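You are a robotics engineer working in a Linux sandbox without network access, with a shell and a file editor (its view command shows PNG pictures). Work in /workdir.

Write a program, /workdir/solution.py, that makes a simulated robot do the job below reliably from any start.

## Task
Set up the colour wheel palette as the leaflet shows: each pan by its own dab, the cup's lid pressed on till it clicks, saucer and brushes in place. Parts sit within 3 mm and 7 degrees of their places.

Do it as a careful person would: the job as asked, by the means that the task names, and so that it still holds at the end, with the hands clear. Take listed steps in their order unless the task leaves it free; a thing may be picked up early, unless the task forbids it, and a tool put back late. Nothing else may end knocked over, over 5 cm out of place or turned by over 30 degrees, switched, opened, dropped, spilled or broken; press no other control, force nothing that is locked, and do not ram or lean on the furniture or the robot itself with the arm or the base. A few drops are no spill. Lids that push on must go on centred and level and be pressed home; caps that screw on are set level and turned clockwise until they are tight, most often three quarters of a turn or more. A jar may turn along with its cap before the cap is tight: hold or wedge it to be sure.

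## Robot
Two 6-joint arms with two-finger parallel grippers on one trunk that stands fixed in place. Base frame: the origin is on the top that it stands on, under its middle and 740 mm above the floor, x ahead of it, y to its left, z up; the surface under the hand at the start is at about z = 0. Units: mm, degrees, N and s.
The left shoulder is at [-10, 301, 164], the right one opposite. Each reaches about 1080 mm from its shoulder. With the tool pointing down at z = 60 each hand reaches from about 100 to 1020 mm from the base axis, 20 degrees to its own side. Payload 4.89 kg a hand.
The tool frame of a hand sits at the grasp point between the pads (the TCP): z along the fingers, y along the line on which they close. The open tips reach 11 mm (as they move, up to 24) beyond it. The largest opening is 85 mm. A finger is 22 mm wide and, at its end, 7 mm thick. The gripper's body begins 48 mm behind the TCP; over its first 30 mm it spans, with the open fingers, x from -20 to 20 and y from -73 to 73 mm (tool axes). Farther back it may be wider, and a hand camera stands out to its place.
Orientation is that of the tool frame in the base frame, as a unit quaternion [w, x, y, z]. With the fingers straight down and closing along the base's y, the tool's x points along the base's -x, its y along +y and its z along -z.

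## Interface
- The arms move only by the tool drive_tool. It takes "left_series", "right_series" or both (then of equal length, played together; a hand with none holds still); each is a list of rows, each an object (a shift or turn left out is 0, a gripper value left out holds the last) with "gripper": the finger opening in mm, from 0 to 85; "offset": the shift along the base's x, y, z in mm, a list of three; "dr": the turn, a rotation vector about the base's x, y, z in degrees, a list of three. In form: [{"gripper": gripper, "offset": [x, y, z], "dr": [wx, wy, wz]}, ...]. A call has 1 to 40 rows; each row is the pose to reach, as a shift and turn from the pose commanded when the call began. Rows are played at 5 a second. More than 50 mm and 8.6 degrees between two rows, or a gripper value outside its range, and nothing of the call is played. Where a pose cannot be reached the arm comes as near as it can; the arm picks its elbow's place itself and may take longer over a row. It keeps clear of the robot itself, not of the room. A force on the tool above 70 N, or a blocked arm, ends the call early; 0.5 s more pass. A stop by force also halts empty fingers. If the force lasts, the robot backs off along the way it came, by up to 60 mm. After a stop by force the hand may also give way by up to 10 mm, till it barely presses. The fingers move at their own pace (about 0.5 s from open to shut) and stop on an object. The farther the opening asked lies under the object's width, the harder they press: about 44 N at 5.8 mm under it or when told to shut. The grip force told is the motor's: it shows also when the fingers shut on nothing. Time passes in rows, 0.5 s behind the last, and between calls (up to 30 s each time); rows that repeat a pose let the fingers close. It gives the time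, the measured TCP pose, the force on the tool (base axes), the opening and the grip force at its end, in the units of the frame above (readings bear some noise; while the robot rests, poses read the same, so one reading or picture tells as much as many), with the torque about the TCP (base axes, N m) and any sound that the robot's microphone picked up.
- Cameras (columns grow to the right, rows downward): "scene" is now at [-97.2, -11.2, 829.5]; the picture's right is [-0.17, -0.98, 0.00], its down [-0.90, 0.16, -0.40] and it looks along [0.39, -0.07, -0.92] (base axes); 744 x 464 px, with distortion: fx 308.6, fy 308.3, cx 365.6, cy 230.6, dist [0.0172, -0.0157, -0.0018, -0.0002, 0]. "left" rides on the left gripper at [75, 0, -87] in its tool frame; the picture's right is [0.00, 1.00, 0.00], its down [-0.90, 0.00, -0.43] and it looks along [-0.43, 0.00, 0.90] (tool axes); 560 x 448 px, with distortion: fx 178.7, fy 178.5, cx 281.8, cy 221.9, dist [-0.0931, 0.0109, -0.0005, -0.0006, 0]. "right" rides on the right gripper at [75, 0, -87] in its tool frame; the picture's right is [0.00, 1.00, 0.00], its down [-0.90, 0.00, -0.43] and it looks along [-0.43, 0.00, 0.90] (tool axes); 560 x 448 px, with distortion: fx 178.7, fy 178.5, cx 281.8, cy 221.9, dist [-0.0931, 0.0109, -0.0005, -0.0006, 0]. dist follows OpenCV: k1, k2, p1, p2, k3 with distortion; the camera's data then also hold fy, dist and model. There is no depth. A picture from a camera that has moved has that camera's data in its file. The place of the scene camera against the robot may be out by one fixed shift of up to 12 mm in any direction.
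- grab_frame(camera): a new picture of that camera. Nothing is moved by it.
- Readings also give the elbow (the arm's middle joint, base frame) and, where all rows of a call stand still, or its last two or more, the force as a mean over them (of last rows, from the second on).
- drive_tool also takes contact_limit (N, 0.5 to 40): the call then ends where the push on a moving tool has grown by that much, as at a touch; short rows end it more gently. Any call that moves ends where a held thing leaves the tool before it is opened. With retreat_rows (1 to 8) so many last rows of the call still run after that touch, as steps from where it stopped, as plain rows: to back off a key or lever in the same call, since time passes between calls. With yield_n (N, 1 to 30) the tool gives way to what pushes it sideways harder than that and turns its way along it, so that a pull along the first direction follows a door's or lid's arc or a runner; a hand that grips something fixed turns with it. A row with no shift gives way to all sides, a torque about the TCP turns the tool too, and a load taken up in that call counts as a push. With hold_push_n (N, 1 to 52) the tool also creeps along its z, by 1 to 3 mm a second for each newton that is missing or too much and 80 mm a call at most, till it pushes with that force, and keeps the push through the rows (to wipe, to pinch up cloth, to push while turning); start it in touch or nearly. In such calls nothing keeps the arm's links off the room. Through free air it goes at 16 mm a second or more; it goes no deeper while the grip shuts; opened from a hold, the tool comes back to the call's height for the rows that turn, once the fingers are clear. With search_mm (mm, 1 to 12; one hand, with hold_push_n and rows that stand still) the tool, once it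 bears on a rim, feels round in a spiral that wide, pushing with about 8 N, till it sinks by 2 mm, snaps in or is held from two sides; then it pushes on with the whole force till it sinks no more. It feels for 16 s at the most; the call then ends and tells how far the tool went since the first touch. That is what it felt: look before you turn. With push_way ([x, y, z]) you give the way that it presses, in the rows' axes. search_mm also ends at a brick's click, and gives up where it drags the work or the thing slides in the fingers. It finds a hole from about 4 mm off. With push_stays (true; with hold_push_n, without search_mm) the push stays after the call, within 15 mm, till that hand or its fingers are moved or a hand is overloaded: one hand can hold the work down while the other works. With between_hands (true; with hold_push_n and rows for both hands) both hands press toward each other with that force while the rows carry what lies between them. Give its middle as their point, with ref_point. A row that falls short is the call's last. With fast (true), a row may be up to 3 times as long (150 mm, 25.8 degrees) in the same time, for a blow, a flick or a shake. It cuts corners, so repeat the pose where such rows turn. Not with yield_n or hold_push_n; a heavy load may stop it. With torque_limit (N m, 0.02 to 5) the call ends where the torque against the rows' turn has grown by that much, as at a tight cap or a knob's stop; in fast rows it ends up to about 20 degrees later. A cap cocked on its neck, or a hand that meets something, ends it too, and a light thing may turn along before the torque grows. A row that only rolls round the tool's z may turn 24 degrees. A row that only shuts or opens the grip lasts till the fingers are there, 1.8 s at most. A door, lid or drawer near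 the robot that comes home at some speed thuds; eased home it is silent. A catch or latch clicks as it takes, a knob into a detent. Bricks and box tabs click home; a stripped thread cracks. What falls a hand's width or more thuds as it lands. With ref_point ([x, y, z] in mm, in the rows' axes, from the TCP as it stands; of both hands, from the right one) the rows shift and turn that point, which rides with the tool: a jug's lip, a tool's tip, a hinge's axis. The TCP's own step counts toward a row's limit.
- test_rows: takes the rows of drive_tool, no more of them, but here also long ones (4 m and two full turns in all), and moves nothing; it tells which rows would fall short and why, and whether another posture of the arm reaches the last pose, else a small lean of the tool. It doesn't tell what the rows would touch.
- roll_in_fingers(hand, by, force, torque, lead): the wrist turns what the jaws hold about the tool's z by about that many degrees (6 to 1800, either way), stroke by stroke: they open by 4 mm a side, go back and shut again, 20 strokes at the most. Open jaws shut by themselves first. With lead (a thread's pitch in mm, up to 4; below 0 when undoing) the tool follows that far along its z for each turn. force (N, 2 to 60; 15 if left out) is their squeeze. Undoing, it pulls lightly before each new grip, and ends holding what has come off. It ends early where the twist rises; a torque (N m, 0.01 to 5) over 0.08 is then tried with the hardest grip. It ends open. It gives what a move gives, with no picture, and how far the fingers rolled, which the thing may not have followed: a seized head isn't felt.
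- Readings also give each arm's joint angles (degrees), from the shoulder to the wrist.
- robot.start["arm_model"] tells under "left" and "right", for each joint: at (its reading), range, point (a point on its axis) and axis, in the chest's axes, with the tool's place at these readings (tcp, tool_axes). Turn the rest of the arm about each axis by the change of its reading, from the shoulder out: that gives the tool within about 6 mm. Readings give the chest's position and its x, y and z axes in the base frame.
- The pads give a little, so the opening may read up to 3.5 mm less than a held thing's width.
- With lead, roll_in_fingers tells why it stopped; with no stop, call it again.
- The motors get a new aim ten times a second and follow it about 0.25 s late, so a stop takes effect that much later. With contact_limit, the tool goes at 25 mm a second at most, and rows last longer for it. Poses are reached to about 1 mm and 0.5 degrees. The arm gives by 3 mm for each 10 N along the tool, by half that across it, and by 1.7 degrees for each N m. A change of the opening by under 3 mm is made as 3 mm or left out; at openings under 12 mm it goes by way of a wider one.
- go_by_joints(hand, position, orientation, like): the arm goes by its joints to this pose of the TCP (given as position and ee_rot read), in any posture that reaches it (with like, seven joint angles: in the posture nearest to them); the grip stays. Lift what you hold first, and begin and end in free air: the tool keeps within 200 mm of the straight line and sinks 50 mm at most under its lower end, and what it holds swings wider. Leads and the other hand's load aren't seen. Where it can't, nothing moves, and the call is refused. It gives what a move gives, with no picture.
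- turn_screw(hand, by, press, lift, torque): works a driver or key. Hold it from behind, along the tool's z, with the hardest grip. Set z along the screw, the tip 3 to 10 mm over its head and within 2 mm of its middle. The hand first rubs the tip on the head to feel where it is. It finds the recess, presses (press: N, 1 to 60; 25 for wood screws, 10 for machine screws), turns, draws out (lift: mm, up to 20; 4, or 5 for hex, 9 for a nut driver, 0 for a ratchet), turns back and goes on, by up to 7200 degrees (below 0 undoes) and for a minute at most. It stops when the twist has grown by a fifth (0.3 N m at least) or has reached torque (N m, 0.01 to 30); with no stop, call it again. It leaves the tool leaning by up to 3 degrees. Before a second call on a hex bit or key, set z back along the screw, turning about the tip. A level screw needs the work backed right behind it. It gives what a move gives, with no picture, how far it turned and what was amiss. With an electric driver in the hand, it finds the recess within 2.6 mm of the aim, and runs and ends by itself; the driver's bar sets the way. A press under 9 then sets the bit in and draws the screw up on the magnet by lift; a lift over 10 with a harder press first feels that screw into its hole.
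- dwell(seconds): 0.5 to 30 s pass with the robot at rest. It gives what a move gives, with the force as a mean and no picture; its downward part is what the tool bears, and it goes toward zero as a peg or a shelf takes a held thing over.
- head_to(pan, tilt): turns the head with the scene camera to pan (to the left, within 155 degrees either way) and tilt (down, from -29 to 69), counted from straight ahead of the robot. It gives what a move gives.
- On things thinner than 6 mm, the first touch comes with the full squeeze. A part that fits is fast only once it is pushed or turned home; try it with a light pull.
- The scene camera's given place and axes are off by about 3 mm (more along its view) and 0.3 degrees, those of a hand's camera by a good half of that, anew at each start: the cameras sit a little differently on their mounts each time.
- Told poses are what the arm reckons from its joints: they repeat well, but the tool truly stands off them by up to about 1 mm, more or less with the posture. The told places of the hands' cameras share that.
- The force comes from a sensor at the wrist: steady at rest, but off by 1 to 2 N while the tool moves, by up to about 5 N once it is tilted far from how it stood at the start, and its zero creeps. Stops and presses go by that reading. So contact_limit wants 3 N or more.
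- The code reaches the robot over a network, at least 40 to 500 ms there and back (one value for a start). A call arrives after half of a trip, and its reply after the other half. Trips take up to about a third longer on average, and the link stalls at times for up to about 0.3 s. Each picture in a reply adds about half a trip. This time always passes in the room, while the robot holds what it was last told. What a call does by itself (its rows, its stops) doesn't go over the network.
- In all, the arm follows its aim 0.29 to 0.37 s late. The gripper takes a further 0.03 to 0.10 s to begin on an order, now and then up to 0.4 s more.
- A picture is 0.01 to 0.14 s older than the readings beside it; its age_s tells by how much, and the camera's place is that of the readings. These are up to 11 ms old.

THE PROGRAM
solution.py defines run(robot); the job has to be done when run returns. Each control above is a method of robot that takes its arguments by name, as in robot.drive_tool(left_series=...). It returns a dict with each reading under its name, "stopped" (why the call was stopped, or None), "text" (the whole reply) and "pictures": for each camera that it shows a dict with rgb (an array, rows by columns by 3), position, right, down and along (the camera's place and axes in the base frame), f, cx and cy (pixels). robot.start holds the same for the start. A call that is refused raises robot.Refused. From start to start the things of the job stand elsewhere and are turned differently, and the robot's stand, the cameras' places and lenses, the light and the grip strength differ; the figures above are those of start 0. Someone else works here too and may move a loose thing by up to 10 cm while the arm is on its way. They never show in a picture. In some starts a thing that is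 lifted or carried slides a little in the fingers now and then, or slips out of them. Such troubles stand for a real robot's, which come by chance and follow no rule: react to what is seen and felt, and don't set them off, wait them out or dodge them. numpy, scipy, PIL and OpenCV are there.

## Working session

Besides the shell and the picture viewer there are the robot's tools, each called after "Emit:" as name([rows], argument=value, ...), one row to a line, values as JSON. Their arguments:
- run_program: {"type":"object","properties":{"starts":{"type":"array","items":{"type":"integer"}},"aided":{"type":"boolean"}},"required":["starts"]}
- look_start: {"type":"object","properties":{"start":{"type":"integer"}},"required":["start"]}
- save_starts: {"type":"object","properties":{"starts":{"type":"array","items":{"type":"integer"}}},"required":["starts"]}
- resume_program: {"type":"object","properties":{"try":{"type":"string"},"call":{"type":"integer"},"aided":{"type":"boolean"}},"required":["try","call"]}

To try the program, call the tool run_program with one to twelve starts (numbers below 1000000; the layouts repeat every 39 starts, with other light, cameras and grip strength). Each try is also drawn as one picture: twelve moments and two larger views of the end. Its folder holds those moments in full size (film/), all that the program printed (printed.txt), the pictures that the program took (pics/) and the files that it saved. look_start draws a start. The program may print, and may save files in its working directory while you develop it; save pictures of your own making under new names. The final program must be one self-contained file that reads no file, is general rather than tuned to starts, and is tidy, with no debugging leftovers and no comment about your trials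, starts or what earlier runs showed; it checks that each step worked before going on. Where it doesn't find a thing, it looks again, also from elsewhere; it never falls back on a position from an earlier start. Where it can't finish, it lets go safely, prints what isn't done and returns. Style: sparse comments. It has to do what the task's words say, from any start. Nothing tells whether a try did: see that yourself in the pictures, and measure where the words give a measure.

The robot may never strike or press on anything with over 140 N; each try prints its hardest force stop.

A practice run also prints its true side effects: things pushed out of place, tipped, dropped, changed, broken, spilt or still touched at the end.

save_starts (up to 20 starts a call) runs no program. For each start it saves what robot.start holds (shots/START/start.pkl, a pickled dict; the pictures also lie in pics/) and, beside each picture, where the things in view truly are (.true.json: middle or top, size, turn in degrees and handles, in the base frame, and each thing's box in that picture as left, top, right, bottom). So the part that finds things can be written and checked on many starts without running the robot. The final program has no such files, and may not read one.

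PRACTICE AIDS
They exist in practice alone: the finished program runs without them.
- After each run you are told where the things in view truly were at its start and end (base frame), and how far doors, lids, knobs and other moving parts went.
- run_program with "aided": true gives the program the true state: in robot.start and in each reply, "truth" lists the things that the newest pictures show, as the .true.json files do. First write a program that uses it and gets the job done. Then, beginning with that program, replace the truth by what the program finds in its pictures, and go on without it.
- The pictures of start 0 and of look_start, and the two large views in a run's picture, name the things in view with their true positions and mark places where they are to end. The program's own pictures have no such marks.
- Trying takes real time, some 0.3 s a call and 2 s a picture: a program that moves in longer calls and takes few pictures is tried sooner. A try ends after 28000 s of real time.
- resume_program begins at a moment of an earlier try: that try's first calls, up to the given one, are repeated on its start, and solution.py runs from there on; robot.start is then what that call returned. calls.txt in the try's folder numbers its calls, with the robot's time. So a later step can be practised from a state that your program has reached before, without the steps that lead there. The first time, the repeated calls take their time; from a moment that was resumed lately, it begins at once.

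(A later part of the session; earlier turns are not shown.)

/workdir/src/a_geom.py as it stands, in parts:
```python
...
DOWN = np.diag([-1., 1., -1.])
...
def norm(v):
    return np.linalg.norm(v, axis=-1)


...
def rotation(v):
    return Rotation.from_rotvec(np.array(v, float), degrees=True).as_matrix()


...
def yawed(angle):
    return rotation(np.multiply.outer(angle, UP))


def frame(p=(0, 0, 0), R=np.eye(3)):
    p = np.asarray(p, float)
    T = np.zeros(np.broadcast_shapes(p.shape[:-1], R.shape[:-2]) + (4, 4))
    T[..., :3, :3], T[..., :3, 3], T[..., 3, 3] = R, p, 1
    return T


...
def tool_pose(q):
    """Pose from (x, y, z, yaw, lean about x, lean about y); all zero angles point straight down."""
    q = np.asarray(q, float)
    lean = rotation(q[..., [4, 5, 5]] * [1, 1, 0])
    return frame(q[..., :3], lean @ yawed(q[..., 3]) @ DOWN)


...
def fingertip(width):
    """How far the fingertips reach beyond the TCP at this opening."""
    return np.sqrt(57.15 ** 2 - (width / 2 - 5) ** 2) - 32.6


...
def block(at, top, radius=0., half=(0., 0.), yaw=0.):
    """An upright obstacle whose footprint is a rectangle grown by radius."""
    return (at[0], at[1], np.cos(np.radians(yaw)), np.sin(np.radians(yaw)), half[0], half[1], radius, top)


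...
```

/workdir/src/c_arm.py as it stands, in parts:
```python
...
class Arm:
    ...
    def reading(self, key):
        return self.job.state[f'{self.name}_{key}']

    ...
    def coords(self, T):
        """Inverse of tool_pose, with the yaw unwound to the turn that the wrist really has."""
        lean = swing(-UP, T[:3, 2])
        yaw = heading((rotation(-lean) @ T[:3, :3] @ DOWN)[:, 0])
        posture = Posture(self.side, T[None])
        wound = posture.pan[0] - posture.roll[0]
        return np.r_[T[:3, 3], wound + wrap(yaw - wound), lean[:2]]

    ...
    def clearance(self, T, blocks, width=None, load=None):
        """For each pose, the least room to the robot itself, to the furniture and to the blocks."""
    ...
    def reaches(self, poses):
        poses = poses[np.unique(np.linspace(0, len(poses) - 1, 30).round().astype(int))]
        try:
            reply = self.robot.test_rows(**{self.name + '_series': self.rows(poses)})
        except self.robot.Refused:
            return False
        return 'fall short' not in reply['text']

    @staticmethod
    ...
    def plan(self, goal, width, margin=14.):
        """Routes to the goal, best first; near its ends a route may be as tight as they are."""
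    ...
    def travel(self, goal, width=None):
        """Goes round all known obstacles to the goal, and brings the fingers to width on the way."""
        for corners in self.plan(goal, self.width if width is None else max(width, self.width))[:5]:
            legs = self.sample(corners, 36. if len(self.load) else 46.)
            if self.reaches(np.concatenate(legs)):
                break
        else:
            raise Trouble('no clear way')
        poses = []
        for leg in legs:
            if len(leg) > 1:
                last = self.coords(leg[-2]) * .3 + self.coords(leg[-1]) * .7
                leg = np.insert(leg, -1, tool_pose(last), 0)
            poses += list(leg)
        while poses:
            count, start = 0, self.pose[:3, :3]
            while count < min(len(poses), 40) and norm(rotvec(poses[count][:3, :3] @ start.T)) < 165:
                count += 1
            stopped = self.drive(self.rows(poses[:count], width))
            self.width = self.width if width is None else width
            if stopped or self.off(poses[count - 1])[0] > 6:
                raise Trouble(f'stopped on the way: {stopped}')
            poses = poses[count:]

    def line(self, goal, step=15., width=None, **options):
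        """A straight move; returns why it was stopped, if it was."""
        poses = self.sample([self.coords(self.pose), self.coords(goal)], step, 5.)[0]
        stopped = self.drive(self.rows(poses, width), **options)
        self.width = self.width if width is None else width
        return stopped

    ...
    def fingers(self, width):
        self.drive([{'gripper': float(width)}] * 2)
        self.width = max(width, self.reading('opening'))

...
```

```bash
cd /workdir; cat > src/x_collect.py <<'E'

import pickle, time, traceback
def pan_grips(tier):
    G=[]
    leans=range(-15,16,5) if tier==0 else range(-35,66,5)
    extra=[(0,0,0)] if tier<2 else [(s,m,r) for s in (-10,0,10) for m in (-16,0,16) for r in (-12,0,12)]
    for lean in leans:
        R=rotation([0,lean,0])@DOWN;sn=np.sin(np.radians(lean))
        for turn in (0,90,180,270):
            w=22 if turn%180==0 else 34
            for s,m,r in extra:
                if w==34: s=s*.6
                F=np.array([-11*sn+s,0,(8 if tier==0 else 4)+11*abs(sn)+abs(r)*.3])
                g=frame(R=yawed(turn+m))@frame([0,0,10],rotation([r,0,0]))@frame(F-fingertip(w-2)*R[:,2]-[0,0,10],R)
                G.append((abs(lean)/10+abs(s)/4+abs(m)/8+abs(r)/6,g,w+12+abs(m)/2,(lean,turn,s,m,r)))
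    return G
class Job:
    def __init__(s,robot):
        s.robot=robot;s.state=robot.start;s.arms=[Arm(s,'left',1),Arm(s,'right',-1)];s.T={};s.log=[];s.skip=None
        s.upd(robot.start['truth']);s.y0=s.T['colour wheel palette']['centre'][1]
    def upd(s,t):
        if isinstance(t,dict): t=t['things']
        for u in t: s.T[u['name']]=u
    def furniture_distance(s,p):
        x,y,z=p[...,0],p[...,1]-s.y0,p[...,2]
        return np.min([np.max([(440+.55*z-x)*.87,z-270,abs(y)-235],0),700-x,np.max([545-y,z-240,190-x],0),z],0)
    def blocks(s):
        B=[]
        for m,u in s.T.items():
            if m==s.skip: continue
            if 'pan' in m: B.append(block(u['centre'],u['foot_top_z'][1],0,(17,11),u['yaw']))
            elif 'brush' in m: B+=[block(u['centre'],148,8),block(u['centre'],34,12)]
            elif 'palette' in m: B.append(block(u['centre'],36,0,(156,110),u['yaw']))
            else: B.append(block(u['centre'],u['foot_top_z'][1],27))
        return B
    def pic(s,arm,tag):
        r=s.robot.grab_frame(camera=arm.name);s.upd(r['truth'])
        p=dict(r['pictures'][arm.name])
        s.log.append(dict(pic=p,tag=tag,hand=arm.name,pose=arm.pose,opening=arm.reading('opening'),truth=dict(s.T)))
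def run(robot):
    j=Job(robot);L,R=j.arms
    def att(f,*a):
        try: f(*a);return True
        except Trouble as e: print('TROUBLE',e,[np.round(x[:3,3]) for x in a if np.ndim(x)==2]);return False
    def sv(arm,k): return tool_pose([375,j.y0+arm.side*250,220,0,0,0] if k==0 else [370,j.y0+arm.side*400,220,90*arm.side,0,0])
    p=j.T['colour wheel palette'];c=np.array(p['centre'])+yawed(p['yaw'])@[12,0,0]
    for arm in (R,L): att(arm.travel,sv(arm,1),85.);j.pic(arm,'B')
    for arm in (L,R):
        if att(arm.travel,sv(arm,0)): j.pic(arm,'A')
        for yaw in (60,-30,-120):
            yaw*=arm.side
            if att(arm.travel,tool_pose([*(c+yawed(yaw)@[60,0,0])[:2],125,yaw,0,0])): j.pic(arm,'cal')
        for n in list(j.T):
            t=j.T[n];cc=np.array(t['centre'])
            if 'palette' in n or (cc[1]-j.y0)*arm.side<0: continue
            t0=time.time();j.skip=n;B=j.blocks();j.skip=None;found=None
            if 'pan' in n:
                P=frame(cc-[0,0,8],yawed(t['yaw']));tiers=[pan_grips(k) for k in range(3)];backs=(70,24)
            else:
                P=frame([cc[0],cc[1],t['foot_top_z'][0]]);h=105 if 'brush' in n else 44
                tiers=[[(abs(y)/90,tool_pose([0,0,h,y,0,0]),40. if h>50 else 70.,y) for y in range(-180,180,15)]];backs=(110,65) if h>50 else (80,35)
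            for tier in tiers:
                out=[]
                for w in {g[2] for g in tier}:
                    gs=[g for g in tier if g[2]==w];Ts=P@np.array([g[1] for g in gs])
                    cl=np.min([arm.clearance(Ts@frame([0,0,-d]),B,w) for d in (0,24,backs[0])],0)
                    out+=[(g[0]+max(10-k,0)/2,k,T,w,g[3]) for g,k,T in zip(gs,cl,Ts) if k>1.5]
                out.sort(key=lambda o:o[0])
                for o in out[:4]:
                    if att(arm.travel,o[2]@frame([0,0,-backs[0]]),o[3]):
                        if arm.reaches(np.array([o[2]@frame([0,0,-d]) for d in (40,20,0)])): found=o;break
                        print('   no reach',round(o[1],1),o[4])
                if found: break
            print(n,cc,t['tilt'],found and (round(found[1],1),found[4]),round(time.time()-t0,1),j.state['time_s'])
            if not found: continue
            j.pic(arm,'hover '+n)
            if norm(np.array(j.T[n]['centre'])-cc)>5: print('moved',j.T[n]['centre']);continue
            print('  ',arm.line(found[2]@frame([0,0,-backs[1]-t['tilt']/5]),20));j.pic(arm,'near '+n)
            if norm(np.array(j.T[n]['centre'])-cc)>5: print('moved near',j.T[n]['centre'])
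            arm.line(found[2]@frame([0,0,-backs[0]]),30)
        att(arm.travel,sv(arm,1),85.)
    pickle.dump(j.log,open('log.pkl','wb'))
E
cat src/a_geom.py src/c_arm.py src/x_collect.py > solution.py
```

```text
(no output)
```

Emit:
run_program(starts=[35,7], aided=true)

```text
start 35: the program ran to its end; ended at 197 s after 152 calls; force stops 0; side effects: none; picture: runs/010_start35/film.png
truly, at the start (base frame, mm): colour wheel palette middle [302.0, -20.0, 18.0], turned -90.0 degrees; blue paint pan middle [214.0, 371.0, 14.0], turned 2.0 degrees; orange paint pan middle [240.0, 293.0, 14.0], turned 11.0 degrees; black paint pan middle [174.0, 208.0, 12.0], turned -141.0 degrees; green paint pan middle [316.0, 388.0, 13.0], turned 41.0 degrees; pink paint pan middle [321.0, 281.0, 14.0], turned 84.0 degrees; grey paint pan middle [264.0, 177.0, 14.0], turned 44.0 degrees; red paint pan middle [212.0, -208.0, 12.0], turned 118.0 degrees; teal paint pan middle [178.0, -340.0, 13.0], turned -54.0 degrees; brown paint pan middle [179.0, -437.0, 12.0], turned -139.0 degrees; yellow paint pan middle [287.0, -252.0, 14.0], turned -8.0 degrees; purple paint pan middle [237.0, -360.0, 14.0], turned -19.0 degrees; beige paint pan middle [287.0, -438.0, 12.0], turned -57.0 degrees; wash brush middle [362.0, -332.0, 76.0], turned -90.0 degrees; quill brush middle [362.0, -394.0, 76.0], turned -90.0 degrees; water cup middle [412.0, 217.0, 26.0], turned -81.0 degrees
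truly, at the end (base frame, mm): colour wheel palette middle [302.0, -20.0, 18.0], turned -90.0 degrees; orange paint pan middle [240.0, 293.0, 14.0], turned 11.0 degrees; black paint pan middle [174.0, 208.0, 12.0], turned -141.0 degrees; green paint pan middle [316.0, 388.0, 13.0], turned 41.0 degrees; pink paint pan middle [321.0, 281.0, 14.0], turned 84.0 degrees; grey paint pan middle [264.0, 177.0, 14.0], turned 44.0 degrees; red paint pan middle [212.0, -208.0, 12.0], turned 118.0 degrees; teal paint pan middle [178.0, -340.0, 13.0], turned -54.0 degrees; brown paint pan middle [179.0, -437.0, 12.0], turned -139.0 degrees; yellow paint pan middle [287.0, -252.0, 14.0], turned -8.0 degrees; purple paint pan middle [237.0, -360.0, 14.0], turned -19.0 degrees; beige paint pan middle [287.0, -438.0, 12.0], turned -57.0 degrees; wash brush middle [362.0, -332.0, 76.0], turned -90.0 degrees; quill brush middle [362.0, -394.0, 76.0], turned -90.0 degrees; water cup middle [412.0, 217.0, 26.0], turned -81.0 degrees; glazed saucer middle [373.0, -273.0, 15.0], turned -27.0 degrees
TROUBLE no clear way [array([236., 372., 108.])]
TROUBLE no clear way [array([242., 372., 102.])]
TROUBLE no clear way [array([249., 372., 100.])]
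blue paint pan [214. 371.  14.] 0 (np.float64(12.1), (45, 270, 0.0, 0, 0)) 6.7 33.9
   None
TROUBLE no clear way [array([243., 279., 108.])]
orange paint pan [240. 293.  14.] 0 (np.float64(10.8), (10, 270, 0.0, 0, 0)) 3.9 42.0
   None
TROUBLE no clear way [array([179., 202., 106.])]
black paint pan [174. 208.  12.] 14 (np.float64(13.4), (5, 90, 0.0, 0, 0)) 3.8 50.0
   None
green paint pan [316. 388.  13.] 19 (np.float64(10.1), (0, 0, 0, 0, 0)) 4.8 59.8
   None
pink paint pan [321. 281.  14.] 0 (np.float64(14.4), (0, 0, 0, 0, 0)) 3.7 67.8
   None
grey paint pan [264. 177.  14.] 0 (np.float64(12.8), (0, 0, 0, 0, 0)) 2.9 75.7
   None
water cup [412. 217.  26.] 13 (np.float64(26.3), 0) 3.6 83.5
   None
red paint pan [ 212. -208.   12.] 15 (np.float64(9.7), (0, 0, 0, 0, 0)) 3.5 114.7
   None
TROUBLE no clear way [array([ 206., -320.,   98.])]
teal paint pan [ 178. -340.   13.] 19 (np.float64(11.1), (25, 90, 0.0, 0, 0)) 6.7 124.5
   None
brown paint pan [ 179. -437.   12.] 12 (np.float64(1.6), (40, 180, 10, -16, 12)) 4.5 132.6
   None
yellow paint pan [ 287. -252.   14.] 0 (np.float64(14.4), (0, 0, 0, 0, 0)) 3.2 141.0
   None
purple paint pan [ 237. -360.   14.] 0 (np.float64(8.6), (-25, 270, 0.0, 0, 0)) 4.6 150.6
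   None
beige paint pan [ 287. -438.   12.] 11 (np.float64(13.7), (10, 90, 0.0, 0, 0)) 5.4 161.2
   None
wash brush [ 362. -332.   76.] 0 (np.float64(9.7), -30) 3.8 169.9
   None
quill brush [ 362. -394.   76.] 0 (np.float64(9.7), -30) 2.1 176.9
   None
glazed saucer [ 373. -273.   15.] 0 (np.float64(10.3), 30) 4.5 185.8
   None

start 7: the program ran to its end; ended at 133 s after 150 calls; force stops 0; side effects: none; picture: runs/010_start7/film.png
truly, at the start (base frame, mm): colour wheel palette middle [302.0, -20.0, 18.0], turned -90.0 degrees; blue paint pan middle [207.0, 335.0, 14.0], turned 178.0 degrees; orange paint pan middle [247.0, 283.0, 14.0], turned 2.0 degrees; black paint pan middle [214.0, 223.0, 14.0], turned 9.0 degrees; green paint pan middle [292.0, 401.0, 12.0], turned -124.0 degrees; pink paint pan middle [332.0, 275.0, 14.0], turned 74.0 degrees; grey paint pan middle [284.0, 219.0, 14.0], turned 0.0 degrees; red paint pan middle [217.0, -252.0, 14.0], turned 1.0 degrees; teal paint pan middle [168.0, -334.0, 11.0], turned 89.0 degrees; brown paint pan middle [216.0, -419.0, 14.0], turned 19.0 degrees; yellow paint pan middle [308.0, -246.0, 14.0], turned 67.0 degrees; purple paint pan middle [240.0, -316.0, 14.0], turned 25.0 degrees; beige paint pan middle [287.0, -388.0, 14.0], turned 11.0 degrees; wash brush middle [362.0, -332.0, 76.0], turned -90.0 degrees; quill brush middle [362.0, -394.0, 76.0], turned -90.0 degrees; water cup middle [369.0, 184.0, 28.0], turned -57.0 degrees
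truly, at the end (base frame, mm): colour wheel palette middle [302.0, -20.0, 18.0], turned -90.0 degrees; orange paint pan middle [247.0, 283.0, 14.0], turned 2.0 degrees; black paint pan middle [214.0, 223.0, 14.0], turned 9.0 degrees; green paint pan middle [292.0, 401.0, 12.0], turned -124.0 degrees; pink paint pan middle [332.0, 275.0, 14.0], turned 74.0 degrees; grey paint pan middle [284.0, 219.0, 14.0], turned 0.0 degrees; red paint pan middle [217.0, -252.0, 14.0], turned 1.0 degrees; teal paint pan middle [168.0, -334.0, 11.0], turned 89.0 degrees; brown paint pan middle [216.0, -419.0, 14.0], turned 19.0 degrees; yellow paint pan middle [308.0, -246.0, 14.0], turned 67.0 degrees; purple paint pan middle [240.0, -316.0, 14.0], turned 25.0 degrees; beige paint pan middle [328.0, -331.0, 14.0], turned 19.0 degrees; wash brush middle [362.0, -332.0, 76.0], turned -90.0 degrees; quill brush middle [362.0, -394.0, 76.0], turned -90.0 degrees; water cup middle [369.0, 184.0, 28.0], turned -57.0 degrees; glazed saucer middle [392.0, -220.0, 15.0], turned -66.0 degrees
TROUBLE no clear way [array([229., 334., 108.])]
TROUBLE no clear way [array([235., 334., 102.])]
TROUBLE no clear way [array([242., 334., 100.])]
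blue paint pan [207. 335.  14.] 0 (np.float64(11.5), (30, 180, 0, 0, 0)) 5.4 25.0
   None
orange paint pan [247. 283.  14.] 0 (np.float64(14.9), (10, 0, 0, 0, 0)) 2.0 29.5
   None
black paint pan [214. 223.  14.] 0 (np.float64(14.6), (-5, 180, 0, 0, 0)) 6.9 38.8
   None
TROUBLE no clear way [array([304., 393., 106.])]
green paint pan [292. 401.  12.] 14 (np.float64(12.0), (10, 90, 0.0, 0, 0)) 6.3 46.5
   None
pink paint pan [332. 275.  14.] 0 (np.float64(14.4), (0, 0, 0, 0, 0)) 4.8 53.3
   None
grey paint pan [284. 219.  14.] 0 (np.float64(14.4), (0, 0, 0, 0, 0)) 3.7 59.1
   None
water cup [369. 184.  28.] 0 (np.float64(11.3), -45) 2.8 64.2
   None
red paint pan [ 217. -252.   14.] 0 (np.float64(13.4), (10, 0, 0, 0, 0)) 4.1 89.8
   None
TROUBLE no clear way [array([ 203., -335.,   96.])]
teal paint pan [ 168. -334.   11.] 90 (np.float64(6.9), (-35, 180, 0, 0, 0)) 13.1 96.7
   None
brown paint pan [ 216. -419.   14.] 0 (np.float64(11.4), (25, 0, 0, 0, 0)) 4.3 103.5
   None
yellow paint pan [ 308. -246.   14.] 0 (np.float64(14.4), (0, 0, 0, 0, 0)) 3.6 109.1
   None
TROUBLE no clear way [array([ 253., -310.,  109.])]
purple paint pan [ 240. -316.   14.] 0 (np.float64(14.9), (10, 0, 0, 0, 0)) 3.0 114.1
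   None
beige paint pan [ 287. -388.   14.] 0 (np.float64(11.4), (5, 0, 0, 0, 0)) 1.2 118.5
   None
moved near [327.0, -332.0, 14.0]
wash brush [ 362. -332.   76.] 0 (np.float64(9.7), -30) 3.3 124.0
   None
quill brush [ 362. -394.   76.] 0 (np.float64(9.7), -30) 1.5 128.1
   None
```

```bash
cd /workdir; ls runs; cat runs/01*/printed.txt
```

```text
003_start4
004_start0
005_start1
006_start1
007_start1
008_start3
009_start0
010_start35
010_start7
TROUBLE no clear way [array([236., 372., 108.])]
TROUBLE no clear way [array([242., 372., 102.])]
TROUBLE no clear way [array([249., 372., 100.])]
blue paint pan [214. 371.  14.] 0 (np.float64(12.1), (45, 270, 0.0, 0, 0)) 6.7 33.9
   None
TROUBLE no clear way [array([243., 279., 108.])]
orange paint pan [240. 293.  14.] 0 (np.float64(10.8), (10, 270, 0.0, 0, 0)) 3.9 42.0
   None
TROUBLE no clear way [array([179., 202., 106.])]
black paint pan [174. 208.  12.] 14 (np.float64(13.4), (5, 90, 0.0, 0, 0)) 3.8 50.0
   None
green paint pan [316. 388.  13.] 19 (np.float64(10.1), (0, 0, 0, 0, 0)) 4.8 59.8
   None
pink paint pan [321. 281.  14.] 0 (np.float64(14.4), (0, 0, 0, 0, 0)) 3.7 67.8
   None
grey paint pan [264. 177.  14.] 0 (np.float64(12.8), (0, 0, 0, 0, 0)) 2.9 75.7
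   None
water cup [412. 217.  26.] 13 (np.float64(26.3), 0) 3.6 83.5
   None
red paint pan [ 212. -208.   12.] 15 (np.float64(9.7), (0, 0, 0, 0, 0)) 3.5 114.7
   None
TROUBLE no clear way [array([ 206., -320.,   98.])]
teal paint pan [ 178. -340.   13.] 19 (np.float64(11.1), (25, 90, 0.0, 0, 0)) 6.7 124.5
   None
brown paint pan [ 179. -437.   12.] 12 (np.float64(1.6), (40, 180, 10, -16, 12)) 4.5 132.6
   None
yellow paint pan [ 287. -252.   14.] 0 (np.float64(14.4), (0, 0, 0, 0, 0)) 3.2 141.0
   None
purple paint pan [ 237. -360.   14.] 0 (np.float64(8.6), (-25, 270, 0.0, 0, 0)) 4.6 150.6
   None
beige paint pan [ 287. -438.   12.] 11 (np.float64(13.7), (10, 90, 0.0, 0, 0)) 5.4 161.2
   None
wash brush [ 362. -332.   76.] 0 (np.float64(9.7), -30) 3.8 169.9
   None
quill brush [ 362. -394.   76.] 0 (np.float64(9.7), -30) 2.1 176.9
   None
glazed saucer [ 373. -273.   15.] 0 (np.float64(10.3), 30) 4.5 185.8
   None
TROUBLE no clear way [array([229., 334., 108.])]
TROUBLE no clear way [array([235., 334., 102.])]
TROUBLE no clear way [array([242., 334., 100.])]
blue paint pan [207. 335.  14.] 0 (np.float64(11.5), (30, 180, 0, 0, 0)) 5.4 25.0
   None
orange paint pan [247. 283.  14.] 0 (np.float64(14.9), (10, 0, 0, 0, 0)) 2.0 29.5
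   None
black paint pan [214. 223.  14.] 0 (np.float64(14.6), (-5, 180, 0, 0, 0)) 6.9 38.8
   None
TROUBLE no clear way [array([304., 393., 106.])]
green paint pan [292. 401.  12.] 14 (np.float64(12.0), (10, 90, 0.0, 0, 0)) 6.3 46.5
   None
pink paint pan [332. 275.  14.] 0 (np.float64(14.4), (0, 0, 0, 0, 0)) 4.8 53.3
   None
grey paint pan [284. 219.  14.] 0 (np.float64(14.4), (0, 0, 0, 0, 0)) 3.7 59.1
   None
water cup [369. 184.  28.] 0 (np.float64(11.3), -45) 2.8 64.2
   None
red paint pan [ 217. -252.   14.] 0 (np.float64(13.4), (10, 0, 0, 0, 0)) 4.1 89.8
   None
TROUBLE no clear way [array([ 203., -335.,   96.])]
teal paint pan [ 168. -334.   11.] 90 (np.float64(6.9), (-35, 180, 0, 0, 0)) 13.1 96.7
   None
brown paint pan [ 216. -419.   14.] 0 (np.float64(11.4), (25, 0, 0, 0, 0)) 4.3 103.5
   None
yellow paint pan [ 308. -246.   14.] 0 (np.float64(14.4), (0, 0, 0, 0, 0)) 3.6 109.1
   None
TROUBLE no clear way [array([ 253., -310.,  109.])]
purple paint pan [ 240. -316.   14.] 0 (np.float64(14.9), (10, 0, 0, 0, 0)) 3.0 114.1
   None
beige paint pan [ 287. -388.   14.] 0 (np.float64(11.4), (5, 0, 0, 0, 0)) 1.2 118.5
   None
moved near [327.0, -332.0, 14.0]
wash brush [ 362. -332.   76.] 0 (np.float64(9.7), -30) 3.3 124.0
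   None
quill brush [ 362. -394.   76.] 0 (np.float64(9.7), -30) 1.5 128.1
   None
```

```bash
cd /workdir; cat runs/010_start7/calls.txt | head -40 | cut -c1-220; ls -la runs/010_start7
```

```text
1 0.1 s test_rows
2 3.6 s drive_tool
3 3.7 s grab_frame
4 3.8 s test_rows
5 7.1 s drive_tool
6 7.2 s grab_frame
7 7.2 s test_rows
8 10.6 s drive_tool
9 10.6 s grab_frame
10 10.7 s test_rows
11 13.3 s drive_tool
12 13.3 s grab_frame
13 13.4 s test_rows
14 16.8 s drive_tool
15 16.8 s grab_frame
16 16.9 s test_rows
17 20.3 s drive_tool
18 20.3 s grab_frame
19 20.5 s test_rows
20 20.6 s test_rows
21 20.6 s test_rows
22 20.7 s test_rows
23 25.0 s drive_tool
24 25.1 s test_rows
25 25.1 s grab_frame
26 26.5 s drive_tool
27 26.6 s grab_frame
28 27.8 s drive_tool
29 27.9 s test_rows
30 29.5 s drive_tool
31 29.5 s test_rows
32 29.6 s grab_frame
33 30.9 s drive_tool
34 31.0 s grab_frame
35 32.2 s drive_tool
36 32.3 s test_rows
37 37.5 s drive_tool
38 38.8 s drive_tool
39 38.9 s test_rows
40 38.9 s grab_frame
total 31112
drwxr-xr-x  4 agent agent     4096 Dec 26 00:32 .
drwxr-xr-x 11 agent agent     4096 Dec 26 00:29 ..
-rw-r--r--  1 agent agent     3177 Jan  1  1970 calls.txt
drwxr-xr-x  2 agent agent     4096 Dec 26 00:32 film
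-rw-r--r--  1 agent agent  1584898 Jan  1  1970 film.png
-rw-r--r--  1 agent agent 30228185 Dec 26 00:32 log.pkl
drwxr-xr-x  2 agent agent     4096 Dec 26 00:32 pics
-rw-r--r--  1 agent agent     1647 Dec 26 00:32 printed.txt
-rw-r--r--  1 agent agent    18285 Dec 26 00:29 solution.py
```

View /workdir/runs/010_start35/film.png

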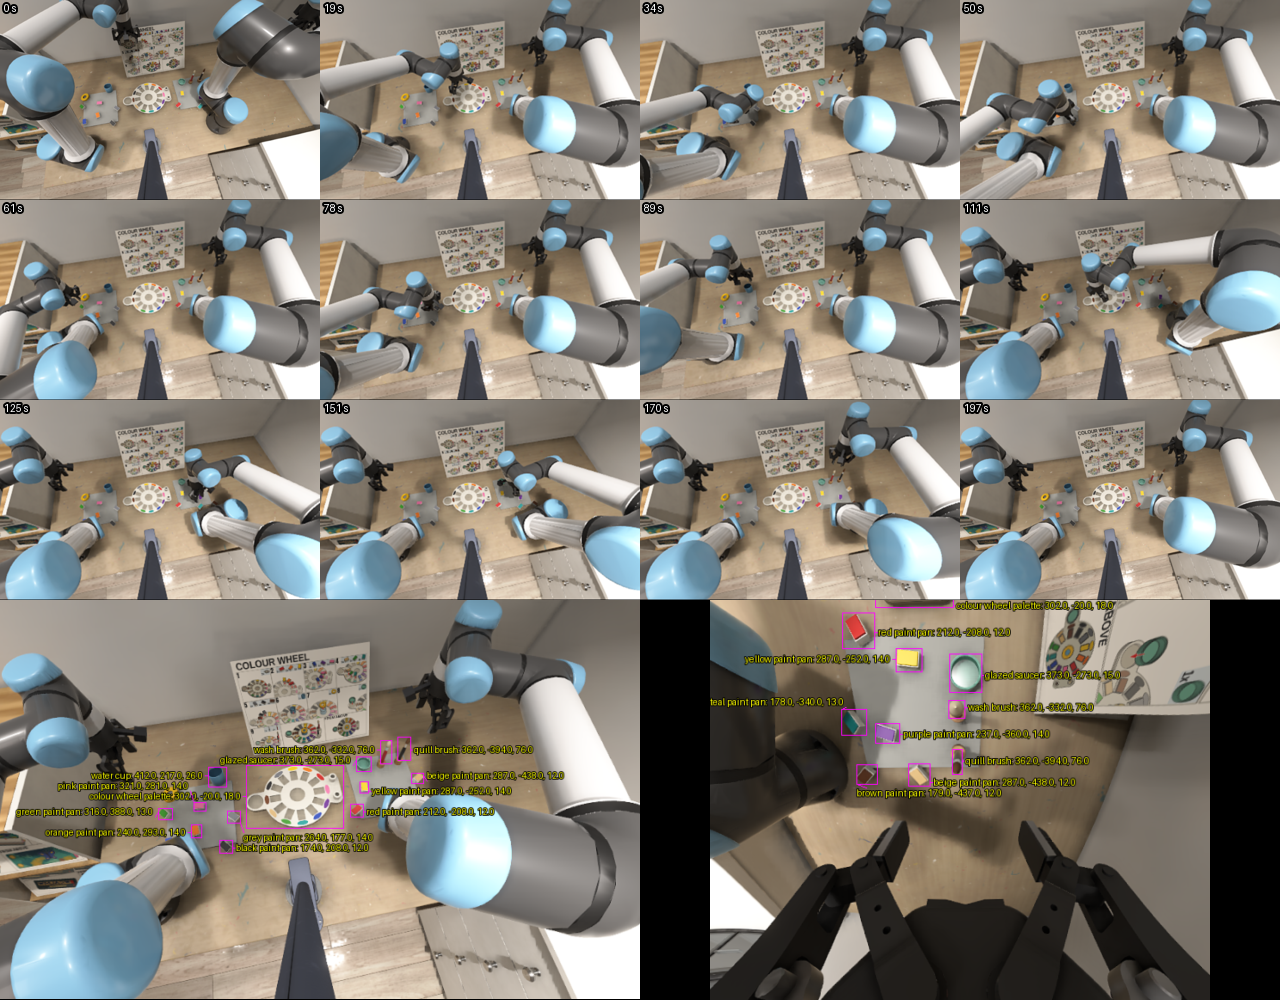

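```bash
cd /workdir; python3 - <<'E'
s=open('src/c_arm.py').read()
s=s.replace("""        return 'fall short' not in reply['text']
""","""        if 'fall short' in reply['text']: print('   TEST', reply['text'][:230], round(self.width), self.clearance(poses, self.job.blocks()).round()[-12:], self.coords(poses[-1]).round())  # DEBUG
        return 'fall short' not in reply['text']
""")
s=s.replace("""        for corners in self.plan(goal, self.width if width is None else max(width, self.width))[:5]:
""","""        if width is not None and width < self.width - 10:
            self.fingers(width)
        for corners in self.plan(goal, self.width if width is None else max(width, self.width))[:5]:
""")
open('src/c_arm.py','w').write(s)
E
cat src/a_geom.py src/c_arm.py src/x_collect.py > solution.py
```

```text
(no output)
```

Emit:
run_program(starts=[0,6,8,9,10,12,19,20,23,27,29,32], aided=true)

```text
start 0: the program ran to its end; ended at 168 s after 156 calls; force stops 0; side effects: none; picture: runs/011_start0/film.png
truly, at the start (base frame, mm): colour wheel palette middle [226.0, -9.0, 18.0], turned -1.0 degrees; blue paint pan middle [203.0, 404.0, 12.0], turned 172.0 degrees; orange paint pan middle [178.0, 287.0, 12.0], turned -69.0 degrees; black paint pan middle [188.0, 211.0, 14.0], turned -74.0 degrees; green paint pan middle [260.0, 332.0, 14.0], turned -49.0 degrees; pink paint pan middle [314.0, 292.0, 14.0], turned -154.0 degrees; grey paint pan middle [307.0, 163.0, 8.0], turned -5.0 degrees; red paint pan middle [215.0, -206.0, 11.0], turned 0.0 degrees; teal paint pan middle [171.0, -291.0, 11.0], turned -107.0 degrees; brown paint pan middle [187.0, -422.0, 14.0], turned -23.0 degrees; yellow paint pan middle [301.0, -208.0,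 12.0], turned 101.0 degrees; purple paint pan middle [246.0, -331.0, 14.0], turned -68.0 degrees; beige paint pan middle [293.0, -437.0, 11.0], turned 168.0 degrees; wash brush middle [362.0, -332.0, 76.0], turned -90.0 degrees; quill brush middle [362.0, -394.0, 76.0], turned -90.0 degrees; water cup middle [412.0, 261.0, 27.0], turned -38.0 degrees
truly, at the end (base frame, mm): colour wheel palette middle [226.0, -9.0, 18.0], turned -1.0 degrees; blue paint pan middle [237.0, 461.0, 8.0], turned -180.0 degrees; orange paint pan middle [178.0, 287.0, 12.0], turned -69.0 degrees; black paint pan middle [188.0, 211.0, 14.0], turned -74.0 degrees; green paint pan middle [260.0, 332.0, 14.0], turned -49.0 degrees; pink paint pan middle [314.0, 292.0, 14.0], turned -154.0 degrees; grey paint pan middle [307.0, 163.0, 8.0], turned -5.0 degrees; red paint pan middle [215.0, -206.0, 11.0], turned 0.0 degrees; teal paint pan middle [171.0, -291.0, 11.0], turned -107.0 degrees; brown paint pan middle [187.0, -422.0, 14.0], turned -23.0 degrees; yellow paint pan middle [301.0, -208.0, 12.0], turned 101.0 degrees; purple paint pan middle [246.0, -331.0, 14.0], turned -68.0 degrees; beige paint pan middle [293.0, -437.0, 11.0], turned 168.0 degrees; wash brush middle [362.0, -332.0, 76.0], turned -90.0 degrees; quill brush middle [362.0, -394.0, 76.0], turned -90.0 degrees; water cup middle [412.0, 261.0, 27.0], turned -38.0 degrees
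an [188. 211.  14.] 0 (np.float64(14.6), (-5, 180, 0, 0, 0)) 2.0 42.8
   None
green paint pan [260. 332.  14.] 0 (np.float64(14.9), (-10, 180, 0, 0, 0)) 3.5 48.4
   None
   TEST left hand would fall short: row 19, 20, 21, 22, 23, 24, 25, 26, 27, 28, 29, 30 (row 19: joint 6 at its end (1 is at the shoulder); short by 2.0 mm and 133.0 degrees; another posture of the arm reaches the last pose) 34 [62. 62. 62. 62. 62. 62. 62. 62. 62. 62. 61. 61.] [ 314.  292.  108. -154.    0.   -0.]
TROUBLE no clear way [array([314., 292., 108.])]
pink paint pan [314. 292.  14.] 0 (np.float64(14.4), (0, 180, 0, 0, 0)) 5.1 56.2
   None
grey paint pan [307. 163.   8.] 0 (np.float64(9.1), (0, 90, 0.0, 0, 0)) 3.6 62.4
   None
water cup [412. 261.  27.] 13 (np.float64(24.3), 0) 4.0 69.3
   None
red paint pan [ 215. -206.   11.] 21 (np.float64(11.4), (0, 0, 0, 0, 0)) 6.2 98.3
   None
teal paint pan [ 171. -291.   11.] 19 (np.float64(8.3), (-20, 0, 0, 0, 0)) 5.9 105.9
   None
   TEST right hand would fall short: row 3 (row 3: the arm would meet the robot's body; short by 9.0 mm and 0.0 degrees; no clear posture reaches the last pose from here; it does with the tool turned by [-13.0, 5.0, 6.0] degrees about the 34 [15. 11.  2.] [ 192. -424.   37. -203.   10.   23.]
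   no reach 2.4 (-25, 180, 0, 0, 0)
brown paint pan [ 187. -422.   14.] 0 (np.float64(2.2), (-30, 180, 0, 0, 0)) 8.0 115.8
   None
   TEST right hand would fall short: row 18 (row 18: joint 6 at its end (1 is at the shoulder); short by 9.0 mm and 188.0 degrees; another posture of the arm reaches the last pose) 34 [52. 49. 43. 38. 35. 37. 48. 57. 70. 71. 72. 58.] [ 301. -208.  106.  101.    0.   -0.]
   TEST right hand would fall short: row 19 (row 19: joint 6 at its end (1 is at the shoulder); short by 5.0 mm and 190.0 degrees; another posture of the arm reaches the last pose) 34 [47. 50. 45. 32. 29. 30. 35. 42. 58. 58. 58. 58.] [ 301. -208.  106.  101.    0.   -0.]
TROUBLE no clear way [array([ 301., -208.,  106.])]
yellow paint pan [ 301. -208.   12.] 16 (np.float64(12.4), (0, 180, 0, 0, 0)) 7.7 124.7
   None
purple paint pan [ 246. -331.   14.] 0 (np.float64(11.8), (-10, 270, 0.0, 0, 0)) 4.5 131.6
   None
beige paint pan [ 293. -437.   11.] 22 (np.float64(11.6), (-5, 0, 0, 0, 0)) 5.0 138.6
   None
wash brush [ 362. -332.   76.] 0 (np.float64(9.7), -30) 6.7 148.1
   None
quill brush [ 362. -394.   76.] 0 (np.float64(9.7), -30) 2.4 153.0
   None
glazed saucer [ 376. -267.   15.] 0 (np.float64(15.6), 30) 4.7 159.7
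   None

start 6: the program ran to its end; ended at 159 s after 148 calls; force stops 0; side effects: none; picture: runs/011_start6/film.png
truly, at the start (base frame, mm): colour wheel palette middle [300.0, -10.0, 18.0], turned 98.0 degrees; blue paint pan middle [236.0, 339.0, 14.0], turned -71.0 degrees; orange paint pan middle [217.0, 280.0, 14.0], turned 2.0 degrees; black paint pan middle [243.0, 231.0, 14.0], turned -94.0 degrees; green paint pan middle [287.0, 348.0, 14.0], turned -13.0 degrees; pink paint pan middle [287.0, 280.0, 14.0], turned -1.0 degrees; grey paint pan middle [287.0, 212.0, 14.0], turned 4.0 degrees; red paint pan middle [190.0, -253.0, 14.0], turned 26.0 degrees; teal paint pan middle [236.0, -324.0, 14.0], turned -118.0 degrees; brown paint pan middle [243.0, -380.0, 14.0], turned -67.0 degrees; yellow paint pan middle [270.0, -247.0, 14.0], turned 127.0 degrees; purple paint pan middle [308.0, -324.0, 14.0], turned -54.0 degrees; beige paint pan middle [284.0, -438.0, 11.0], turned -38.0 degrees; wash brush middle [362.0, -332.0, 76.0], turned -90.0 degrees; quill brush middle [362.0, -394.0, 76.0], turned -90.0 degrees; water cup middle [372.0, 202.0, 28.0], turned -72.0 degrees
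truly, at the end (base frame, mm): colour wheel palette middle [300.0, -10.0, 18.0], turned 98.0 degrees; blue paint pan middle [236.0, 339.0, 14.0], turned -71.0 degrees; orange paint pan middle [217.0, 280.0, 14.0], turned 2.0 degrees; black paint pan middle [243.0, 231.0, 14.0], turned -94.0 degrees; green paint pan middle [287.0, 348.0, 14.0], turned -13.0 degrees; pink paint pan middle [287.0, 280.0, 14.0], turned -1.0 degrees; grey paint pan middle [287.0, 212.0, 14.0], turned 4.0 degrees; red paint pan middle [190.0, -253.0, 14.0], turned 26.0 degrees; teal paint pan middle [236.0, -324.0, 14.0], turned -118.0 degrees; brown paint pan middle [243.0, -380.0, 14.0], turned -67.0 degrees; yellow paint pan middle [270.0, -247.0, 14.0], turned 127.0 degrees; purple paint pan middle [308.0, -324.0, 14.0], turned -54.0 degrees; beige paint pan middle [284.0, -438.0, 11.0], turned -38.0 degrees; wash brush middle [362.0, -332.0, 76.0], turned -90.0 degrees; quill brush middle [362.0, -394.0, 76.0], turned -90.0 degrees; water cup middle [372.0, 202.0, 28.0], turned -72.0 degrees
blue paint pan [236. 339.  14.] 0 (np.float64(3.8), (15, 0, 0, 0, 0)) 4.5 27.3
   None
orange paint pan [217. 280.  14.] 0 (np.float64(15.8), (-15, 90, 0.0, 0, 0)) 5.7 36.1
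   None
black paint pan [243. 231.  14.] 0 (np.float64(7.8), (0, 90, 0.0, 0, 0)) 4.0 43.1
   None
green paint pan [287. 348.  14.] 0 (np.float64(14.6), (-5, 180, 0, 0, 0)) 7.8 54.2
   None
pink paint pan [287. 280.  14.] 0 (np.float64(14.4), (0, 0, 0, 0, 0)) 7.0 64.1
   None
grey paint pan [287. 212.  14.] 0 (np.float64(14.4), (0, 0, 0, 0, 0)) 2.4 68.8
   None
water cup [372. 202.  28.] 0 (np.float64(10.6), -45) 3.5 74.6
   None
   TEST right hand would fall short: row 20, 21, 22, 23, 24, 25, 26, 27, 28, 29, 30 (row 20: joint 6 at its end (1 is at the shoulder); short by 6.0 mm and 87.0 degrees; another posture of the arm reaches the last pose) 34 [53. 52. 51. 51. 50. 50. 53. 56. 57. 61. 44. 10.] [ 203. -247.  109. -154.   -4.    9.]
TROUBLE no clear way [array([ 203., -247.,  109.])]
red paint pan [ 190. -253.   14.] 0 (np.float64(15.1), (15, 0, 0, 0, 0)) 6.7 102.1
   None
teal paint pan [ 236. -324.   14.] 0 (np.float64(14.7), (-15, 0, 0, 0, 0)) 5.5 110.5
   None
brown paint pan [ 243. -380.   14.] 0 (np.float64(5.0), (15, 90, 0.0, 0, 0)) 5.6 118.6
   None
yellow paint pan [ 270. -247.   14.] 0 (np.float64(14.4), (0, 0, 0, 0, 0)) 6.5 127.2
   None
   TEST right hand would fall short: row 25 (row 25: joint 6 at its end (1 is at the shoulder); short by 3.0 mm and 136.0 degrees; another posture of the arm reaches the last pose) 34 [36. 38. 40. 43. 46. 47. 49. 47. 44. 38. 30. 23.] [ 304. -318.  109.  -54.   -4.   -3.]
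TROUBLE no clear way [array([ 304., -318.,  109.])]
   TEST right hand would fall short: row 25 (row 25: joint 6 at its end (1 is at the shoulder); short by 2.0 mm and 139.0 degrees; another posture of the arm reaches the last pose) 34 [32. 34. 36. 39. 42. 43. 41. 38. 36. 29. 21. 13.] [ 308. -324.  108.  -54.    0.   -0.]
TROUBLE no clear way [array([ 308., -324.,  108.])]
purple paint pan [ 308. -324.   14.] 0 (np.float64(4.8), (0, 90, 0.0, 0, 0)) 5.8 135.1
   None
beige paint pan [ 284. -438.   11.] 12 (np.float64(10.4), (15, 90, 0.0, 0, 0)) 3.1 141.3
   None
wash brush [ 362. -332.   76.] 0 (np.float64(9.7), -30) 3.7 148.6
   None
quill brush [ 362. -394.   76.] 0 (np.float64(9.7), -30) 1.5 153.5
   None

start 8: the program ran to its end; ended at 178 s after 161 calls; force stops 0; side effects: none; picture: runs/011_start8/film.png
truly, at the start (base frame, mm): colour wheel palette middle [302.0, -70.0, 18.0], turned -90.0 degrees; blue paint pan middle [188.0, 337.0, 14.0], turned 142.0 degrees; orange paint pan middle [191.0, 275.0, 14.0], turned 139.0 degrees; black paint pan middle [209.0, 111.0, 8.0], turned 0.0 degrees; green paint pan middle [270.0, 333.0, 14.0], turned 78.0 degrees; pink paint pan middle [274.0, 276.0, 14.0], turned -161.0 degrees; grey paint pan middle [265.0, 204.0, 14.0], turned 38.0 degrees; red paint pan middle [217.0, -311.0, 14.0], turned -19.0 degrees; teal paint pan middle [198.0, -370.0, 14.0], turned -12.0 degrees; brown paint pan middle [173.0, -469.0, 14.0], turned 50.0 degrees; yellow paint pan middle [268.0, -303.0, 14.0], turned -8.0 degrees; purple paint pan middle [268.0, -371.0, 14.0], turned -9.0 degrees; beige paint pan middle [282.0, -474.0, 14.0], turned 44.0 degrees; wash brush middle [343.0, -383.0, 76.0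], turned -90.0 degrees; quill brush middle [343.0, -445.0, 76.0], turned -90.0 degrees; water cup middle [390.0, 224.0, 28.0], turned 127.0 degrees
truly, at the end (base frame, mm): colour wheel palette middle [302.0, -70.0, 18.0], turned -90.0 degrees; blue paint pan middle [188.0, 337.0, 14.0], turned 142.0 degrees; orange paint pan middle [191.0, 275.0, 14.0], turned 139.0 degrees; black paint pan middle [209.0, 111.0, 8.0], turned 0.0 degrees; green paint pan middle [270.0, 333.0, 14.0], turned 78.0 degrees; pink paint pan middle [274.0, 276.0, 14.0], turned -161.0 degrees; grey paint pan middle [265.0, 204.0, 14.0], turned 38.0 degrees; red paint pan middle [217.0, -311.0, 14.0], turned -19.0 degrees; teal paint pan middle [198.0, -370.0, 14.0], turned -12.0 degrees; brown paint pan middle [173.0, -469.0, 14.0], turned 50.0 degrees; yellow paint pan middle [268.0, -303.0, 14.0], turned -8.0 degrees; purple paint pan middle [268.0, -371.0, 14.0], turned -9.0 degrees; beige paint pan middle [282.0, -474.0, 14.0], turned 44.0 degrees; wash brush middle [343.0, -383.0, 76.0], turned -90.0 degrees; quill brush middle [343.0, -445.0, 76.0], turned -90.0 degrees; water cup middle [390.0, 224.0, 28.0], turned 127.0 degrees
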